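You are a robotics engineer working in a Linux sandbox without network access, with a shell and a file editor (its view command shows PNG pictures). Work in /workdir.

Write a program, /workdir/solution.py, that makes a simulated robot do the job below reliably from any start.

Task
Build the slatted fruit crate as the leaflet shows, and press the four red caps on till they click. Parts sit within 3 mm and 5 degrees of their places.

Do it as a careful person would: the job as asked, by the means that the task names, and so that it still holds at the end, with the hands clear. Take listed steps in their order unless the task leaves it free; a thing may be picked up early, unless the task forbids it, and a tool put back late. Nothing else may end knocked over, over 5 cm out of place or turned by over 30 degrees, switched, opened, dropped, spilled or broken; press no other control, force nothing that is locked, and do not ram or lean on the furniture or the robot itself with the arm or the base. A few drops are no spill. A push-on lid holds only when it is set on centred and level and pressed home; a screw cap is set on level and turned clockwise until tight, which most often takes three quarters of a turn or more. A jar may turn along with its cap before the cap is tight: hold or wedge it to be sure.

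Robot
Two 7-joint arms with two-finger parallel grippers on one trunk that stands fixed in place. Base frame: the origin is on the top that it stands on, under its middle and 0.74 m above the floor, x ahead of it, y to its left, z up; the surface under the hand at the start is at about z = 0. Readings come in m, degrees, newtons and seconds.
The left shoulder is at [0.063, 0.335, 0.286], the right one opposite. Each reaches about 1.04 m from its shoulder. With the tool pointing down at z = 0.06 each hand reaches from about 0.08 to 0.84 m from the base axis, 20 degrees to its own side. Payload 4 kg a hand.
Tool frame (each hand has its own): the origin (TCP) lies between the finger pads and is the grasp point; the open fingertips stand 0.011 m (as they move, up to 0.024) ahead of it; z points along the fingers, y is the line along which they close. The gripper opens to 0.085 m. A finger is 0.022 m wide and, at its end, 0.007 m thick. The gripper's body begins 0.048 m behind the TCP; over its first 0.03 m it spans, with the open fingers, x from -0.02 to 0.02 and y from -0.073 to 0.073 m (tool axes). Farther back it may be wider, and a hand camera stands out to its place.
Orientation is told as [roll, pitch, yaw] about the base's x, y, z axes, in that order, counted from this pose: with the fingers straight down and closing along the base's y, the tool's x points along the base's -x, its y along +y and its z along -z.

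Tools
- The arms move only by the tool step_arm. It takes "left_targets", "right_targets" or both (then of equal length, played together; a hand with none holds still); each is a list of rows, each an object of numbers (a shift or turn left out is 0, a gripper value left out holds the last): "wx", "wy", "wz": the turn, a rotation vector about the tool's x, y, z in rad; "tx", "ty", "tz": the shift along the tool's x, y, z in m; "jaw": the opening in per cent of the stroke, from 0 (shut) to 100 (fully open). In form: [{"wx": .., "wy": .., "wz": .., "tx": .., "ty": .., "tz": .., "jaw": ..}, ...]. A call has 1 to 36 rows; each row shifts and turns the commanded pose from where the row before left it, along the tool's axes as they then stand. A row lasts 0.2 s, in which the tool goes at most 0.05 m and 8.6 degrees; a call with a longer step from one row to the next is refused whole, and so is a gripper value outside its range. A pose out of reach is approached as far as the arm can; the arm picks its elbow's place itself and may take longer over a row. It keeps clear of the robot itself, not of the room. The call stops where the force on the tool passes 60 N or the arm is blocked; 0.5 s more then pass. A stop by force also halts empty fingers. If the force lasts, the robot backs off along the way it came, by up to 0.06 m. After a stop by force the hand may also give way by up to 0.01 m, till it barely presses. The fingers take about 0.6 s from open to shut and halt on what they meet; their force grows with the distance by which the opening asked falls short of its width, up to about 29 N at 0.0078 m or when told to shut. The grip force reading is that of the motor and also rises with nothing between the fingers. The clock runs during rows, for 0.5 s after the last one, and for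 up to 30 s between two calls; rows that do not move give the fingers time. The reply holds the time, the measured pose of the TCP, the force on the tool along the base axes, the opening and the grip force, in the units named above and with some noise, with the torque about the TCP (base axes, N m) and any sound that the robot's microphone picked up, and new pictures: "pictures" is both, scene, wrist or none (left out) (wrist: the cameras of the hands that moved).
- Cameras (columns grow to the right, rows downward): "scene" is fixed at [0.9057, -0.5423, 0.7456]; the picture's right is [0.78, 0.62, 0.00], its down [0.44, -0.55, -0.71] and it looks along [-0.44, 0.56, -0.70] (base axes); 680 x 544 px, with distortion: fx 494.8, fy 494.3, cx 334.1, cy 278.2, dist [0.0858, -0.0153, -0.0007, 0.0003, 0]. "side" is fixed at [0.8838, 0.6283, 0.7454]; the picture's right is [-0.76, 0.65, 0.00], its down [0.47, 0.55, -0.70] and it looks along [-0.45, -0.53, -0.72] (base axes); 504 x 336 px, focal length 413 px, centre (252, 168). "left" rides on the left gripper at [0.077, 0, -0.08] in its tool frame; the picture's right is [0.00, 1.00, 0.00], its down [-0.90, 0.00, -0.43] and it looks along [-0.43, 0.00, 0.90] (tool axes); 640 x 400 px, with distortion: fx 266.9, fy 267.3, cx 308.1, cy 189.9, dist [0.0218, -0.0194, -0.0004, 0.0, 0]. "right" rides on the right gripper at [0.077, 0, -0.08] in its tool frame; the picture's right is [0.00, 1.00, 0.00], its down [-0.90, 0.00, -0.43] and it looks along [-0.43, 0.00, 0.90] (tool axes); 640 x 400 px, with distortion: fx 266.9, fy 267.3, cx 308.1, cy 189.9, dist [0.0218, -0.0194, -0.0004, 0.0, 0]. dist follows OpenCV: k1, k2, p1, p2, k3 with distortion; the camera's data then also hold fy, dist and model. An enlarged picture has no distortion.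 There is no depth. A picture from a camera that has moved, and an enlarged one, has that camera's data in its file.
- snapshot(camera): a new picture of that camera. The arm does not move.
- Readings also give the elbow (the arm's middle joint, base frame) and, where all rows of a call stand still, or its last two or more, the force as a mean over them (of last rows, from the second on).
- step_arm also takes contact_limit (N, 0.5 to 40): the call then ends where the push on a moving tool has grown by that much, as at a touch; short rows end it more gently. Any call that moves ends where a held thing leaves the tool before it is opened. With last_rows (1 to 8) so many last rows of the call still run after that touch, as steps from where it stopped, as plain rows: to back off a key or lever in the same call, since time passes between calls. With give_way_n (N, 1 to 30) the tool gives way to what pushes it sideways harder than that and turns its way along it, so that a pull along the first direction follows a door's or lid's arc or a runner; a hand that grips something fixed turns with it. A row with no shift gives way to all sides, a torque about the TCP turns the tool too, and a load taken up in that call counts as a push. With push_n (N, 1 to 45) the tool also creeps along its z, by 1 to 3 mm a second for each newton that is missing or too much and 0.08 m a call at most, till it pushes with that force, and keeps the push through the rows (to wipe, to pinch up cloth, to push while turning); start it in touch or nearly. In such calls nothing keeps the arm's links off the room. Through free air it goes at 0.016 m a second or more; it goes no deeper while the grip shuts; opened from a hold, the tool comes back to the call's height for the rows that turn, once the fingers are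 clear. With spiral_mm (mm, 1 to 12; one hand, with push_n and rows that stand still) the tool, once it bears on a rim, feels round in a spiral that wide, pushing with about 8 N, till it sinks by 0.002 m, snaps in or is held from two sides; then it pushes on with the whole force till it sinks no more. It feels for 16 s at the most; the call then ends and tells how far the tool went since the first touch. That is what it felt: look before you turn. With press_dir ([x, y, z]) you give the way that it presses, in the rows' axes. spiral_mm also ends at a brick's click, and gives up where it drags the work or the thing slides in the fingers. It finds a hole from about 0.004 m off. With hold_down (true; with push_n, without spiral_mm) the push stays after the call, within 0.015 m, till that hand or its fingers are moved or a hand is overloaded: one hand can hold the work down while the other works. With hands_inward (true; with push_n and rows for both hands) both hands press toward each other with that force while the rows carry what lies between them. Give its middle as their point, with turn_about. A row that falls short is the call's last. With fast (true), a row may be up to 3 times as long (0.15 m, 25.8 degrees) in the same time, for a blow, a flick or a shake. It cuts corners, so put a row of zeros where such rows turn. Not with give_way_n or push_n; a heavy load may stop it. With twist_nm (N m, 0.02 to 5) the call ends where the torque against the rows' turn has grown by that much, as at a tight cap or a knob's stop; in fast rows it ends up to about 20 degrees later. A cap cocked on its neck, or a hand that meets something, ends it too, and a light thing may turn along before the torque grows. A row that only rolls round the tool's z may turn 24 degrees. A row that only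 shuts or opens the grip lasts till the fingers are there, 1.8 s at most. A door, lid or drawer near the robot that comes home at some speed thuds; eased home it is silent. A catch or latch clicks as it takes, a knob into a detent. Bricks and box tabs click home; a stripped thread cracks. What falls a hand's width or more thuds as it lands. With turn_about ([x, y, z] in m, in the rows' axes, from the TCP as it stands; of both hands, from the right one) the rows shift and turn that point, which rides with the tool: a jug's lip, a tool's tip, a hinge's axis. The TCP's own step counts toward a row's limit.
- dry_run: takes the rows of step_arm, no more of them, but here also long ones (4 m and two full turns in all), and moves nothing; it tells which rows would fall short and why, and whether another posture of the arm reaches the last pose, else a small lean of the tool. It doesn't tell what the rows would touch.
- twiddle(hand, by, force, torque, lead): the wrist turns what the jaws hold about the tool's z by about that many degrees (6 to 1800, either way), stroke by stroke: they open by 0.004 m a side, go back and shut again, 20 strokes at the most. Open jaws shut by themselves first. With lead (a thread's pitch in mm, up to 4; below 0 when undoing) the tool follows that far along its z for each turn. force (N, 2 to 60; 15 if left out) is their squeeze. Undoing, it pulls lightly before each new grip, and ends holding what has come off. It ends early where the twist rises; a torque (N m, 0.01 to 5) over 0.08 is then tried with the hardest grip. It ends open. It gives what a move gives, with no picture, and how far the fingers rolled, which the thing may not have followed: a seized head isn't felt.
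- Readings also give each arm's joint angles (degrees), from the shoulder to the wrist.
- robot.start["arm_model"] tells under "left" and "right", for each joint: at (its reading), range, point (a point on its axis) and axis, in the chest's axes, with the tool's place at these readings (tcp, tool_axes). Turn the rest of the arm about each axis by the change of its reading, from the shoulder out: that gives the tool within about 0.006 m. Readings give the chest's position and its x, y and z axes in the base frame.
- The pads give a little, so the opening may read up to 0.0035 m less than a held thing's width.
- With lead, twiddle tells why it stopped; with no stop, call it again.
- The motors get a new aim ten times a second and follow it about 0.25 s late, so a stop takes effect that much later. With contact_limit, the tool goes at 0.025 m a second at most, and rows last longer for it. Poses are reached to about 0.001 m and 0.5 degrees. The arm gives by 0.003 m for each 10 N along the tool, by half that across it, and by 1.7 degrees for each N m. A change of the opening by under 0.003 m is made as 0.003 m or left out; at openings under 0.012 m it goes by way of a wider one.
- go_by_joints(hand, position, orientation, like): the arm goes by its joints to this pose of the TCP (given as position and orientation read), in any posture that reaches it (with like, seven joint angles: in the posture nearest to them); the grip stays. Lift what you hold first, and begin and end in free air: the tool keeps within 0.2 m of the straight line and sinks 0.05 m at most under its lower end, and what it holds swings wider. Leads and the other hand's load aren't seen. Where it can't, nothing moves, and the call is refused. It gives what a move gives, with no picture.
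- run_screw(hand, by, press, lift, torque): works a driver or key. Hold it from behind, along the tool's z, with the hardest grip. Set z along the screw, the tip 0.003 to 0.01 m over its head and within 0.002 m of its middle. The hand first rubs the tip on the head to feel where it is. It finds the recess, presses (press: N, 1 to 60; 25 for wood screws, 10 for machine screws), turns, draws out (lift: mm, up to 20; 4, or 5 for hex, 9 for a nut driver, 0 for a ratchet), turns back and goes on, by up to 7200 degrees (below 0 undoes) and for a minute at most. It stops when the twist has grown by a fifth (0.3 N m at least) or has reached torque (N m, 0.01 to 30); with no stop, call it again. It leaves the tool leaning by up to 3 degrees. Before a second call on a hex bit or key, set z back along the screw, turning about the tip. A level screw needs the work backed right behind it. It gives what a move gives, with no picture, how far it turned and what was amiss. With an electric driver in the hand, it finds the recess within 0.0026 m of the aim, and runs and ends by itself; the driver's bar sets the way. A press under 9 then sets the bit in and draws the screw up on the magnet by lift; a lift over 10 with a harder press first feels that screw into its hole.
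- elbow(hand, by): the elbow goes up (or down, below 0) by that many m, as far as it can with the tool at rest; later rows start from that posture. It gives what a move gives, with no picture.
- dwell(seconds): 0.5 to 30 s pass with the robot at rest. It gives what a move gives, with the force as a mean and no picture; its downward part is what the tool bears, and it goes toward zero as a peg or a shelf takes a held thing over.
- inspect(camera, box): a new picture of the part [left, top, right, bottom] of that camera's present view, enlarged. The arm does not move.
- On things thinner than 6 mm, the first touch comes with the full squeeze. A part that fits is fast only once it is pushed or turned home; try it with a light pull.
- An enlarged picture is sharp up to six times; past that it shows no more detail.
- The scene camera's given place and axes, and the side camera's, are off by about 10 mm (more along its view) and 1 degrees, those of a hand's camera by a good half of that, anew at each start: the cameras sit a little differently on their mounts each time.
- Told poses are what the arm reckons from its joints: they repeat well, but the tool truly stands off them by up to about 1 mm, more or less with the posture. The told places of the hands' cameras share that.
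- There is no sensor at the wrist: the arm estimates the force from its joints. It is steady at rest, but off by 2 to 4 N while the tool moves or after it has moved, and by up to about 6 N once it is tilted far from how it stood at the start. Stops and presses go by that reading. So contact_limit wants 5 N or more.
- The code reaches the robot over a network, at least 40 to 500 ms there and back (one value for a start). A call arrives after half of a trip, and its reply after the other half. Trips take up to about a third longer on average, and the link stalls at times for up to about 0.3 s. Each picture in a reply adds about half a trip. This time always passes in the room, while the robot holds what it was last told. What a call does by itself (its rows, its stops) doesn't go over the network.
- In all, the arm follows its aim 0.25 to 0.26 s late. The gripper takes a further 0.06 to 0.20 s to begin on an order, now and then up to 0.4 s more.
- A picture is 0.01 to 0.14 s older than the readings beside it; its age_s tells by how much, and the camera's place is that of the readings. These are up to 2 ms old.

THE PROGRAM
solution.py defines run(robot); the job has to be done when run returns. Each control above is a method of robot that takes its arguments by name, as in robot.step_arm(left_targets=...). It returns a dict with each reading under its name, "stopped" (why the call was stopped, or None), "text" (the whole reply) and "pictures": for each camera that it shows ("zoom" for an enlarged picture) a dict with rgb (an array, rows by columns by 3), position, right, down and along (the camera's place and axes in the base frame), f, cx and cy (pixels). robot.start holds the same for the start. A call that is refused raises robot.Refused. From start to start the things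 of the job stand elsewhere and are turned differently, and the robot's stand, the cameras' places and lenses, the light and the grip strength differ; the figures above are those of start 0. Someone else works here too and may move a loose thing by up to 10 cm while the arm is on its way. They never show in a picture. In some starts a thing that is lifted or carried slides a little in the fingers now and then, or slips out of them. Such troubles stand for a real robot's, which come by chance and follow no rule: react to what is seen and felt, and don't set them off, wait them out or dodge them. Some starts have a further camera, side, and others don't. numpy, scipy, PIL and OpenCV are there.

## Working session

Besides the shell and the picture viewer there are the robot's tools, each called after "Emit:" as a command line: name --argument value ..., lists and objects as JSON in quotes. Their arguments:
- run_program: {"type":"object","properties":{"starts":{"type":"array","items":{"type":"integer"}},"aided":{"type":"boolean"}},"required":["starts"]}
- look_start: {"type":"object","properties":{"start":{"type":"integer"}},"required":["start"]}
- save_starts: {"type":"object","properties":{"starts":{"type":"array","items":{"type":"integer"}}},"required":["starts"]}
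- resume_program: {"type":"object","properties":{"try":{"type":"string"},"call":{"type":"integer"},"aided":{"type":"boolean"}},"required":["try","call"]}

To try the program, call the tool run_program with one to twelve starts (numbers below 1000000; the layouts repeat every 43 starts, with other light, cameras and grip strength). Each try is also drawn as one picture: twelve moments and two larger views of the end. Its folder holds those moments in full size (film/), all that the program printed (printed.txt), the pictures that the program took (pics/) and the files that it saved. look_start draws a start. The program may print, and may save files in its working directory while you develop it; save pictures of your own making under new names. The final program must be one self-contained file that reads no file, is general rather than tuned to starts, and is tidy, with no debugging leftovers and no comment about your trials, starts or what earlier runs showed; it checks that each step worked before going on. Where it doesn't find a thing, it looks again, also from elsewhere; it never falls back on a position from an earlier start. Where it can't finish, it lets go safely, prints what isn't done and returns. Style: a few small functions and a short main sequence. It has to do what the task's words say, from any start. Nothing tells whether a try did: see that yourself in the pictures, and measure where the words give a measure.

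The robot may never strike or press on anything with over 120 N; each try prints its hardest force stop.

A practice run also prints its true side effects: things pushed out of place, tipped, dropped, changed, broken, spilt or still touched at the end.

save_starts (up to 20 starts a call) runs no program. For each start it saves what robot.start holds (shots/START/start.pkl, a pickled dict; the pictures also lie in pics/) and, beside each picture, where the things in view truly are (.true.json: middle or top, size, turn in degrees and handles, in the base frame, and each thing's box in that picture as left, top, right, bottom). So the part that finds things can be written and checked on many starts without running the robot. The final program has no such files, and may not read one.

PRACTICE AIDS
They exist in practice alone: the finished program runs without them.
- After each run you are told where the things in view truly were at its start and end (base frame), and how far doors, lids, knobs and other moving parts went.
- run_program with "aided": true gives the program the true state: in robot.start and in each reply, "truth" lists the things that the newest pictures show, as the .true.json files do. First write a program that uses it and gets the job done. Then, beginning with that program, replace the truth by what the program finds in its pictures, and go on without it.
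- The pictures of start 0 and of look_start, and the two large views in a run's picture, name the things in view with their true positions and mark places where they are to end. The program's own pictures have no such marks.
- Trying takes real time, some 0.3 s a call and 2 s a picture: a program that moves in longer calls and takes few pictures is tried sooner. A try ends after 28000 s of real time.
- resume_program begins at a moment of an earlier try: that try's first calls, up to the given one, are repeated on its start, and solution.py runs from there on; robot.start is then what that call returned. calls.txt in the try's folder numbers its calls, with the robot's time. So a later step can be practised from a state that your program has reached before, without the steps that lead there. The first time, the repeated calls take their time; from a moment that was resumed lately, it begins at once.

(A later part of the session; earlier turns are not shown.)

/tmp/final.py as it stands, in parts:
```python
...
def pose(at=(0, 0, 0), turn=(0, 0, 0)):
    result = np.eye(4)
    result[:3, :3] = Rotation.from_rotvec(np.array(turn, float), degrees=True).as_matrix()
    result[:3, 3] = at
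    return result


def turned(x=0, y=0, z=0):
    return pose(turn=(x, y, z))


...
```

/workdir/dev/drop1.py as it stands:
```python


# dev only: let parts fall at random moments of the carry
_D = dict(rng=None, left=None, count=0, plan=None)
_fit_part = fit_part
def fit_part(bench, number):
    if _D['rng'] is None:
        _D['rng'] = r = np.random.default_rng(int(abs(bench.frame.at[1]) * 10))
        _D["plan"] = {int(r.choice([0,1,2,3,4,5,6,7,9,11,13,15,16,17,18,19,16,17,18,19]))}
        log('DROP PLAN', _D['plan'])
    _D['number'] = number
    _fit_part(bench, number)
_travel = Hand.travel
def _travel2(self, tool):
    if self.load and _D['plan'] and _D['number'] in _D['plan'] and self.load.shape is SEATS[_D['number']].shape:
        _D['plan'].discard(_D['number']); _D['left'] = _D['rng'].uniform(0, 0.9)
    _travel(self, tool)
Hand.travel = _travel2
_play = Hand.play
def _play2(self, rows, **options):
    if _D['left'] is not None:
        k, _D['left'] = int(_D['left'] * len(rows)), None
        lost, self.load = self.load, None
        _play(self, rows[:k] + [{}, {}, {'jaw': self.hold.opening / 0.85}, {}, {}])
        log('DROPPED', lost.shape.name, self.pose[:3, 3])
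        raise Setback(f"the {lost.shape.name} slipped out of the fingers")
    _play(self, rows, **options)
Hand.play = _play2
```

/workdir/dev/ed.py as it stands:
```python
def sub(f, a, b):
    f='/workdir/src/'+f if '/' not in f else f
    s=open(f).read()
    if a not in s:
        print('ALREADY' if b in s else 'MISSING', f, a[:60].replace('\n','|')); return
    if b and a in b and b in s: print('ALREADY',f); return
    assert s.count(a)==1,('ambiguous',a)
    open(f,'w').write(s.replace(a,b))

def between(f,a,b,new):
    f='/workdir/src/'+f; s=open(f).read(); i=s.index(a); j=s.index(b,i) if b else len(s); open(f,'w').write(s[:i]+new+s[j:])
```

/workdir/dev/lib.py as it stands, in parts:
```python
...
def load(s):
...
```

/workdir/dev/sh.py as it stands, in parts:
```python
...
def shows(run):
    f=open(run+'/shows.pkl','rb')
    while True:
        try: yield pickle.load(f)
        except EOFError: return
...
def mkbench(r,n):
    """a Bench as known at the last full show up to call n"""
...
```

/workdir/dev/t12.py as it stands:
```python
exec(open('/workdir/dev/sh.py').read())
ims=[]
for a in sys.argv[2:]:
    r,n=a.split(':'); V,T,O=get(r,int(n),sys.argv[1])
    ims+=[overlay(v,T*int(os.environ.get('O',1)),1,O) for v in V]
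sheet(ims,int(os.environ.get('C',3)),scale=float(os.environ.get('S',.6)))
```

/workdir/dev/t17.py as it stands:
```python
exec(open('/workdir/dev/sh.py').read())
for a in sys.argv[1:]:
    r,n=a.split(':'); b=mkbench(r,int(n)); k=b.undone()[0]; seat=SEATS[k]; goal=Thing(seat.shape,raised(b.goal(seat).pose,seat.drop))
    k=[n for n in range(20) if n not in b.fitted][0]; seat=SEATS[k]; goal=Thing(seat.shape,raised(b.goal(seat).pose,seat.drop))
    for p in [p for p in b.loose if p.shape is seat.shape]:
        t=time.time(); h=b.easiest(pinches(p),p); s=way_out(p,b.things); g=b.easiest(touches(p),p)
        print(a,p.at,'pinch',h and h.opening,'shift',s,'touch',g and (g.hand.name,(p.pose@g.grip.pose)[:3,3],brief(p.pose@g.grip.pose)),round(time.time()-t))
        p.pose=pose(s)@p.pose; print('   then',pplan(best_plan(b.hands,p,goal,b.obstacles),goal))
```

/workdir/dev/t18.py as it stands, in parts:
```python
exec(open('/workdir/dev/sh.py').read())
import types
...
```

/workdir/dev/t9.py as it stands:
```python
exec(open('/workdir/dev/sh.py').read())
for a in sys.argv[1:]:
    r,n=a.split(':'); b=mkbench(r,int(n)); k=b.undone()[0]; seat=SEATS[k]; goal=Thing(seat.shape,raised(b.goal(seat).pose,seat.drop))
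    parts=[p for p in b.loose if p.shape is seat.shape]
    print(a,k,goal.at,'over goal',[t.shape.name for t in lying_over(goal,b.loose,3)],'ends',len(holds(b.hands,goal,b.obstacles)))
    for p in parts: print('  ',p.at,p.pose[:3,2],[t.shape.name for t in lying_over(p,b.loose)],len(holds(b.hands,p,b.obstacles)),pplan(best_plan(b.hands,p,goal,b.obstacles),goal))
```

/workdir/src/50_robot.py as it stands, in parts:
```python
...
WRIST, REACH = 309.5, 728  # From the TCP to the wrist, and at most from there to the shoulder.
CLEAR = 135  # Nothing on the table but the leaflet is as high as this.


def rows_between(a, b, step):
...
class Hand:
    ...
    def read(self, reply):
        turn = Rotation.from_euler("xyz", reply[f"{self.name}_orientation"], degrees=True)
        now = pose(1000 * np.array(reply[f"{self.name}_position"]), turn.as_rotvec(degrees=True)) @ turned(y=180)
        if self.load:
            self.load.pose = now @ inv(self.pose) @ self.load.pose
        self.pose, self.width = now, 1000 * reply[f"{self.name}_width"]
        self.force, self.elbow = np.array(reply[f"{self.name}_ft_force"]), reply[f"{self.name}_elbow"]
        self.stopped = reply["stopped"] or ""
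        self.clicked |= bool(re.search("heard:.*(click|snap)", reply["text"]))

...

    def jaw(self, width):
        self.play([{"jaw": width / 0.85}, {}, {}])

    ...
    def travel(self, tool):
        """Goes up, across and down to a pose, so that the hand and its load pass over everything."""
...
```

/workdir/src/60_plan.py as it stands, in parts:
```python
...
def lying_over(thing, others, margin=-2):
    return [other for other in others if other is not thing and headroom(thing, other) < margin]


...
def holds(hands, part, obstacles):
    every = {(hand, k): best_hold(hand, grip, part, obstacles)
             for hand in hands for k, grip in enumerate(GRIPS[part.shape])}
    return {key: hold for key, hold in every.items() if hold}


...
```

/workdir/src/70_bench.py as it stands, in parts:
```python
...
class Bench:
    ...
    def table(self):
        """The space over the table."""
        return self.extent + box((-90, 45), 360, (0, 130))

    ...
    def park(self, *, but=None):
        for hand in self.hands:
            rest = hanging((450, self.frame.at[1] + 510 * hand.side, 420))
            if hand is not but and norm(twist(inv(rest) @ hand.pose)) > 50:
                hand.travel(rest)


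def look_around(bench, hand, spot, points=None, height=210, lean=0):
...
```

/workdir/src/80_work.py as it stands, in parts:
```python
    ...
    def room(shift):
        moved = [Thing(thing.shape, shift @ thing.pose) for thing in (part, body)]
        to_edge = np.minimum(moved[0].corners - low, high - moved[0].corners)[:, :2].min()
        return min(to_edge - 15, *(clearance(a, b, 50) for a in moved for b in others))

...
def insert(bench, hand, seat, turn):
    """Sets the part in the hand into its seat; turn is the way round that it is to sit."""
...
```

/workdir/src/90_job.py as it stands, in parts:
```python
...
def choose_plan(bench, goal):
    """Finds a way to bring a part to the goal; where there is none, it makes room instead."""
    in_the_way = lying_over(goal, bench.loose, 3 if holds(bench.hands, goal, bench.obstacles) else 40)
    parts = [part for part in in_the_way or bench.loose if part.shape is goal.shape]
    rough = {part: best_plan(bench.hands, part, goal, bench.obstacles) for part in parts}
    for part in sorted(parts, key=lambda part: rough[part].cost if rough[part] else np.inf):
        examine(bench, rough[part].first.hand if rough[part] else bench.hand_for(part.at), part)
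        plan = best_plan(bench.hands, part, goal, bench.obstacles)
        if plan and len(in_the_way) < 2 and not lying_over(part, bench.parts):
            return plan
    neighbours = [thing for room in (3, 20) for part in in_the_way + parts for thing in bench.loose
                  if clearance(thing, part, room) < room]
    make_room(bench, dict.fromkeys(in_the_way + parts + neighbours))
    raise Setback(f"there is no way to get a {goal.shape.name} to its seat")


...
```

```bash
cd /workdir && cat > /tmp/j2.py <<'EOF'
import numpy as np, glob, pickle
np.set_printoptions(precision=0,suppress=True,linewidth=200)
for d in sorted(glob.glob('/workdir/runs/028_*'))+sorted(glob.glob('/workdir/runs/025_*'))[1:7]:
    J=np.loadtxt(d+'/joints.txt')
    for name,q,p in (('L',J[:,1:8],J[:,15:18]),('R',J[:,8:15],J[:,18:21])):
        k=np.flatnonzero(abs(p[:,2]-.42)<.005)
        print(d[-11:],name,'first',q[k[0]],'park j1..3 min',q[k].min(0)[:3],'max',q[k].max(0)[:3],'all min',q.min(0)[:3],'max',q.max(0)[:3])
EOF
python3 /tmp/j2.py
```

```text
28_start106 L first [-30.  13. -28.  73.   6.  95.   3.] park j1..3 min [-42.  12. -48.] max [-23.  16. -21.] all min [-42.  12. -74.] max [54. 72.  0.]
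28_start106 R first [-23.  27.  30.  52. -14. 104.  47.] park j1..3 min [-44.  27. -12.] max [-23.  27.  30.] all min [-44.   8. -39.] max [70. 67. 44.]
028_start45 L first [-3. 16. 29. 69. -8. 97. 30.] park j1..3 min [-34.  13. -21.] max [ 1. 16. 29.] all min [-34.   7. -41.] max [74. 61. 64.]
028_start45 R first [  5.  22.  53.  66. -18. 100.  43.] park j1..3 min [-39.  20. -14.] max [ 5. 23. 53.] all min [-39.   8. -32.] max [76. 60. 66.]
028_start57 L first [-18.  11. -19.  74.   4.  95.  -0.] park j1..3 min [-38.  10. -50.] max [-3. 16.  0.] all min [-38.  10. -63.] max [53. 61. 11.]
028_start57 R first [-33.  30.  18.  45.  -9. 105.  46.] park j1..3 min [-43.  30.  -5.] max [-28.  31.  30.] all min [-43.   4. -38.] max [65. 58. 51.]
028_start58 L first [-16.  17.  16.  66.  -5.  98.  31.] park j1..3 min [-40.  17. -22.] max [-16.  18.  16.] all min [-40.   7. -70.] max [76. 62. 52.]
028_start58 R first [  9.  18.  50.  69. -14.  99.  37.] park j1..3 min [-43.  16. -29.] max [12. 20. 56.] all min [-43.   8. -74.] max [89. 58. 78.]
028_start59 L first [119. -20. 116.  72.  18.  98.   2.] park j1..3 min [113. -43.  75.] max [119. -20. 116.] all min [ 98. -65.  66.] max [176.  -7. 128.]
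028_start59 R first [-12.  22.  35.  60. -13. 101.  43.] park j1..3 min [-43.  20. -20.] max [-12.  22.  35.] all min [-43.  20. -42.] max [47. 51. 43.]
028_start62 L first [ 3. 16. 35. 70. -9. 98. 30.] park j1..3 min [-27.  14.  -9.] max [ 3. 16. 35.] all min [-27.   8. -27.] max [75. 62. 71.]
028_start62 R first [  4.  23.  55.  65. -19. 101.  45.] park j1..3 min [-30.  18.  -3.] max [ 5. 24. 58.] all min [-30.   8. -19.] max [82. 58. 87.]
028_start64 L first [-54.  22. -66.  71.  20.  99.  -6.] park j1..3 min [-57.  17. -80.] max [-45.  29. -47.] all min [-57.  11. -86.] max [48. 66. 28.]
028_start64 R first [-16.  25.  35.  57. -14. 102.  46.] park j1..3 min [-49.  23. -27.] max [-16.  25.  35.] all min [-49.   8. -61.] max [63. 68. 46.]
028_start65 L first [-62.  30. -66.  61.  28. 104.   7.] park j1..3 min [-62.  20. -66.] max [-37.  30. -10.] all min [-66.   8. -80.] max [58. 72. 29.]
028_start65 R first [ 18.  19.  59.  70. -17.  99.  37.] park j1..3 min [-34.  13. -23.] max [19. 19. 59.] all min [-34.   9. -34.] max [74. 61. 72.]
028_start67 L first [-11.  13.   8.  72.  -2.  96.  19.] park j1..3 min [-37.  13. -26.] max [-9. 16. 14.] all min [-39.   7. -59.] max [60. 60. 50.]
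028_start67 R first [-15.  22.  30.  60. -10. 100.  41.] park j1..3 min [-48.  19. -31.] max [-15.  22.  30.] all min [-48.   9. -56.] max [52. 66. 38.]
028_start70 L first [-44.  20. -24.  63.   8.  98.  21.] park j1..3 min [-47.  20. -27.] max [-18.  23.  21.] all min [-47.   8. -67.] max [68. 63. 50.]
028_start70 R first [ 16.  19.  57.  70. -16.  99.  37.] park j1..3 min [-56.  14. -61.] max [16. 22. 57.] all min [-56.   9. -84.] max [72. 67. 66.]
028_start71 L first [-36.  15. -21.  69.   5.  96.  16.] park j1..3 min [-58.  15. -61.] max [-30.  24. -14.] all min [-58.   8. -80.] max [49. 71. 57.]
028_start71 R first [  3.  23.  55.  64. -19. 101.  46.] park j1..3 min [-47.  19. -29.] max [12. 30. 79.] all min [-47.   8. -50.] max [ 78.  62. 107.]
028_start72 L first [-23.  16.   4.  66.  -1.  97.  26.] park j1..3 min [-63.  16. -65.] max [-23.  29.   4.] all min [-63.   8. -88.] max [39. 69. 31.]
028_start72 R first [ 10.  20.  55.  68. -17. 100.  40.] park j1..3 min [-56.  14. -58.] max [15. 23. 55.] all min [-56.   7. -74.] max [83. 59. 73.]
025_start24 L first [-28.  14. -15.  71.   4.  96.  14.] park j1..3 min [-56.  14. -59.] max [-11.  22.  12.] all min [-56.   8. -77.] max [48. 64. 23.]
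025_start24 R first [ -4.  25.  50.  61. -19. 102.  48.] park j1..3 min [-50.  19. -33.] max [-4. 25. 50.] all min [-50.   9. -62.] max [63. 71. 56.]
025_start25 L first [-46.  20. -30.  64.  10.  98.  19.] park j1..3 min [-53.  18. -44.] max [-38.  22. -16.] all min [-53.   9. -78.] max [36. 72. 27.]
025_start25 R first [ 13.  20.  55.  69. -17.  99.  39.] park j1..3 min [ -63.   15. -100.] max [13. 43. 56.] all min [ -63.    8. -100.] max [67. 66. 63.]
025_start26 L first [-60.  28. -74.  69.  27. 102.  -6.] park j1..3 min [-63.  15. -83.] max [-26.  32.  -8.] all min [ -63.    8. -100.] max [46. 75. 22.]
025_start26 R first [ -1.  24.  54.  62. -20. 102.  48.] park j1..3 min [-38.  18. -14.] max [ 3. 24. 55.] all min [-38.   8. -36.] max [82. 60. 80.]
025_start27 L first [-30.  21.   6.  59.  -2. 100.  34.] park j1..3 min [-60.  20. -57.] max [-24.  29.  12.] all min [-62.   8. -85.] max [66. 63. 45.]
025_start27 R first [ 24.  17.  59.  72. -15.  98.  32.] park j1..3 min [-31.  13. -18.] max [24. 18. 61.] all min [-31.   8. -37.] max [80. 62. 83.]
025_start28 L first [-45.  17. -39.  70.  10.  97.   8.] park j1..3 min [-62.  15. -79.] max [-29.  31. -13.] all min [-62.  15. -83.] max [44. 64. 37.]
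025_start28 R first [ -6.  22.  43.  62. -16. 100.  44.] park j1..3 min [-46.  18. -28.] max [-6. 22. 43.] all min [-46.  16. -58.] max [65. 60. 54.]
025_start29 L first [-47.  21. -30.  62.  10.  99.  20.] park j1..3 min [-66.  20. -83.] max [-45.  36. -28.] all min [-66.   8. -99.] max [38. 71. 30.]
025_start29 R first [ 15.  18.  53.  70. -14.  98.  34.] park j1..3 min [-64.  14. -86.] max [15. 34. 53.] all min [-64.  10. -89.] max [77. 67. 63.]
```

```bash
cd /workdir && cat > /tmp/e2.py <<'EOF'
import sys; sys.path.insert(0,'/workdir/dev')
from ed import *
sub('50_robot.py','''CLEAR = 135  # Nothing on the table but the leaflet is as high as this.
''','''CLEAR = 135  # Nothing on the table but the leaflet is as high as this.
POSTURE = [-20, 20, 0, 65, 0, 100, 20]  # From these joint angles an arm reaches the whole table.
''')
sub('50_robot.py','''        turn = Rotation.from_euler("xyz", reply[f"{self.name}_orientation"], degrees=True)
        now = pose(1000 * np.array(reply[f"{self.name}_position"]), turn.as_rotvec(degrees=True)) @ turned(y=180)
''','''        self.told = {key: reply[f"{self.name}_{key}"] for key in ("position", "orientation")}
        turn = Rotation.from_euler("xyz", self.told["orientation"], degrees=True)
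        now = pose(1000 * np.array(self.told["position"]), turn.as_rotvec(degrees=True)) @ turned(y=180)
''')
sub('50_robot.py','''        self.stopped = reply["stopped"] or ""
''','''        self.joints, self.stopped = np.array(reply[f"{self.name}_joint angles"]), reply["stopped"] or ""
''')
sub('50_robot.py','''    def jaw(self, width):
''','''    def untwist(self):
        """Changes to the usual posture if the arm is in quite another, where its joints would meet their limits."""
        if abs(self.joints - POSTURE).max() > 120:
            self.read(self.robot.go_by_joints(hand=self.name, like=POSTURE, **self.told))
            log("UNTWIST", self.joints)

    def jaw(self, width):
''')
sub('70_bench.py','''                hand.travel(rest)
''','''                hand.travel(rest)
                hand.untwist()
''')
EOF
python3 /tmp/e2.py; ./mk; python3 -c "
import pickle; st=pickle.load(open('/workdir/shots/16/start.pkl','rb')); print(type(st['left_position']), type(st['left_orientation']))"; N=30 ./E 028 | grep -A30 start72
```

```text
<class 'list'> <class 'list'>
== 028_start72
[483] DROPPED long slat [420.6 -131.1 175.1]
[483] SETBACK the long slat slipped out of the fingers
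x8 [662] SETBACK there is no way to get a long slat to its seat
[901] UNDONE [15, 16, 17, 18, 19]
[901] end 3833 real s; cpu 501
== 028_start106
[114] reply heard: thud
[114] DROPPED floor slat [624.2 -507.1 158.8]
[114] SETBACK the floor slat slipped out of the fingers
[180] MAKE ROOM by sliding floor slat [627.79 -559.24 4.01] [15. -18. 0.] [627.83 -559.52 32.31] 0.25 [0.57 0.
[186] SETBACK there is no way to get a floor slat to its seat
[893] DONE []
[893] end 3946 real s; cpu 390
```

```bash
cd /workdir && export OMP_NUM_THREADS=1 && S=0.7 python3 dev/t12.py close 028_start72:900 && python3 dev/t9.py 028_start72:900 && python3 dev/t17.py 028_start72:900
```

```text
028_start72:900 15 [389.36  29.4   80.  ] over goal [] ends 108
   [ 458.9  -157.08   39.32] [-1.    0.08  0.02] [] 9 (15.9, array([ 458.9 , -157.08,   39.32]), [('right', 42, 3.0, '85/15'), ('left', 18, 0.9, '-89/12')])
028_start72:900 [ 458.9  -157.08   39.32] pinch 42 shift [ -3. -45.   0.] touch ('right', array([ 458.9 , -157.08,   94.49]), '-4/0') 2
   then (16.0, array([ 455.9 , -202.08,   39.32]), [('right', 42, 3.1, '85/15'), ('left', 18, 0.9, '-89/12')])
```

View /workdir/v/a.png

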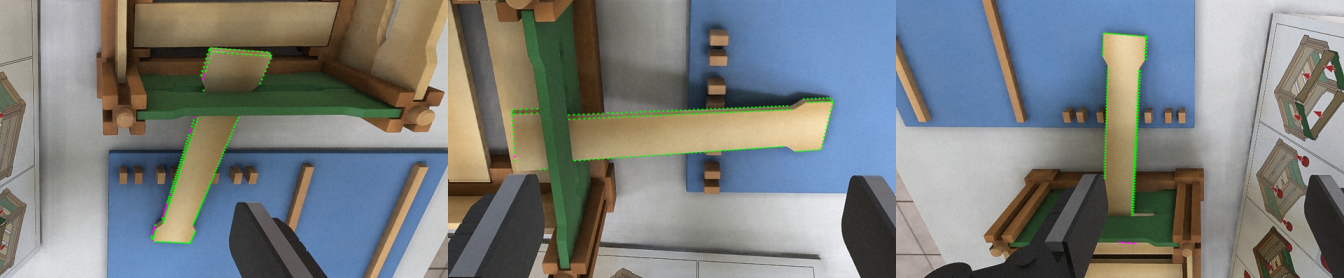

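```bash
cd /workdir && W=200 ./L 028_start72 483 700 'line_up|check|lower|sight' | head -70
```

```text
[483] DROPPED long slat [420.6 -131.1 175.1]
[483] SETBACK the long slat slipped out of the fingers
[497] calibrate right [-4.34 1.72 -10.6 -0.14 -0.11 -0.37] 0.82
[510] calibrate left [-2.75 -1.73 0.21 -0.03 0.3 0.04] 0.83
[510] tray wood tray [545.12 -275.52 -0. ] [1.3]
[510] tray post tray [543.88 280.23 -0. ] [0.23 0.23 0.8 1.34]
[510] recognise long slat 0.51 [455.94 -118.56 49.46] [-0.98 0.1 0.15]
[510] recognise long slat 0.86 [452.69 -140.39 42.33] [0.99 -0.12 -0.04]
[510] recognise cap 0.98 [664.26 253.68 14.66] [-0.02 0.01 1. ]
[510] recognise cap 0.96 [665.79 305.93 14.66] [0. 0.01 1. ]
[510] recognise cap 0.99 [649.61 375.7 14.36] [0. -0.02 1. ]
[510] recognise cap 0.98 [698.72 167.64 10.96] [-0.01 -0.28 0.96]
[510] all found []
[511] scene [-4.5 0.53 3.48 -1.15 -0.15 -1.01] 0.81
[518] recognise long slat 0.99 [509.97 -274.94 28.28] [-0. -0. 1.]
[518] plan 11 0.78 [('right', 18, ([509.81, -244.96, 47.76]), 90.14, ([0.09, -0.28])), ('right', 18, ([389.06, 59.48, 59.44]), 90.68, ([0., -0.]))]
[522] grasp long slat [510.36 -274.95 28.29] 0.99
[524] jaw right 6.0 [1.7 -1. -0.8]
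[558] recognise green slat 0.99 [474.18 279.7 28.32] [-0. 0. 1.]
[558] plan 12 0.37 [('left', 18, ([474.09, 277.74, 47.76]), -90.11, ([-0.1 , -0.28])), ('left', 18, ([479.96, -83.86, 99.44]), 0.83, ([-0., -0.]))]
[562] grasp green slat [474.42 279.43 28.2 ] 0.98
[564] jaw left 6.0 [-0.9 1.3 1.2]
[593] recognise green slat 0.99 [509.11 279.62 27.99] [0. 0. 1.]
[593] plan 13 0.35 [('left', 18, ([509.11, 277.66, 47.44]), -90.14, ([-0.12, 0.02])), ('left', 18, ([476.9 , 145.11, 99.44]), 0.70, ([-0., -0.]))]
[597] grasp green slat [509.32 279.87 28.11] 0.98
[599] jaw left 6.0 [-2. 0. 1.7]
[626] recognise long slat 0.82 [475.8 -274.98 28.25] [0.02 -0. 1. ]
[626] plan 14 1.13 [('right', 18, ([476.31, -304.99, 47.66]), -89.84, ([0.04, 1.27])), ('right', 18, ([562.61, 61.05, 99.44]), 90.59, ([-0., -0.]))]
[630] grasp long slat [475.1 -274.76 28.37] 0.97
[632] jaw right 6.0 [0.3 -0.5 -0.3]
[662] recognise long slat 0.95 [459.01 -156.89 39.81] [1. -0.08 -0.02]
[662] SETBACK there is no way to get a long slat to its seat
[675] calibrate right [-4.24 1.36 -10.6 -0.21 -0.1 -0.28] 0.76
[688] calibrate left [-2.6 -1.83 0.07 -0.02 0.31 0.04] 0.8
[688] tray wood tray [544.82 -276.07 -0. ] [0.78 1.31]
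[688] tray post tray [543.7 280.2 -0. ] [0.69 0.65 1.46]
[688] recognise long slat 0.86 [458.96 -156.33 40.08] [1. -0.08 -0.02]
[688] recognise cap 0.97 [664.23 253.56 14.67] [-0.02 -0. 1. ]
[688] recognise cap 0.96 [665.86 305.82 14.49] [-0.01 0.03 1. ]
[688] recognise cap 0.99 [649.59 375.64 14.11] [-0.01 -0.02 1. ]
[688] recognise cap 0.98 [698.77 167.22 10.8 ] [-0.01 -0.27 0.96]
[688] all found []
[689] scene [-5.78 2.03 3.29 -1.07 -0.09 -1.03] 0.84
[696] recognise long slat 0.93 [458.96 -157.07 40.09] [1. -0.08 -0.02]
[696] SETBACK there is no way to get a long slat to its seat
```

```bash
cd /workdir && cat > /tmp/e3.py <<'EOF'
import sys; sys.path.insert(0,'/workdir/dev')
from ed import *
sub('90_job.py','''    """Finds a way to bring a part to the goal; where there is none, it makes room instead."""
    in_the_way = lying_over(goal, bench.loose, 3 if holds(bench.hands, goal, bench.obstacles) else 40)
''','''    """Finds a way to bring a part to the goal, first of all one that lies in the way; else it makes room."""
    on_crate = [part for thing in bench.crate for part in lying_over(thing, bench.loose)]
    in_the_way = lying_over(goal, bench.loose, 3 if holds(bench.hands, goal, bench.obstacles) else 40) or on_crate[:1]
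''')
EOF
python3 /tmp/e3.py; export OMP_NUM_THREADS=1; cat > dev/t19.py <<'EOF'
exec(open('/workdir/dev/sh.py').read())
for d in sorted(glob.glob('/workdir/runs/028_*'))+sorted(glob.glob('/workdir/runs/025_*')):
    r=os.path.basename(d)
    for n in [s['n'] for s in shows(d) if s['tag']=='scene'][:3]:
        try: b=mkbench(r,n)
        except Exception as e: print(r,n,e); continue
        t=time.time(); o=[part for thing in b.crate for part in lying_over(thing, b.loose)]
        print(r,n,len(b.fitted),[(p.shape.name,p.at) for p in dict.fromkeys(o)],round(time.time()-t,1))
EOF
python3 dev/t19.py | grep -v '\[\]' ; ./fin /tmp/f.py
```

```text
028_start57 289 3 [('floor slat', array([ 507.01, -179.99,   20.59])), ('floor slat', array([ 441.26, -157.82,   24.64]))] 0.1
028_start57 342 3 [('floor slat', array([ 506.96, -179.93,   20.72])), ('floor slat', array([ 441.38, -157.88,   24.83]))] 0.1
028_start71 110 1 [('floor slat', array([515.23, -69.73,  24.35]))] 0.1
028_start72 511 11 [('long slat', array([ 452.69, -140.41,   42.33]))] 0.1
028_start72 689 15 [('long slat', array([ 458.92, -156.81,   39.85]))] 0.1
025_start27 637 14 [('long slat', array([503.46,  45.36,  23.05]))] 0.1
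025_start43 145 2 [('floor slat', array([463.39,  41.77,  20.82]))] 0.1
025_start43 416 8 [('green slat', array([423.38,  32.28,  23.11]))] 0.2
025_start56 176 3 [('floor slat', array([ 438.62, -183.76,   25.8 ]))] 0.1
025_start56 622 13 [('green slat', array([342.98, -52.29,  60.94]))] 0.1
1364 /tmp/f.py
```

```bash
cd /workdir && ./mk dev/drop1.py && df -h /workdir | tail -1
```

```text
/dev/vda        252G  8.3G   73G  11% /
```

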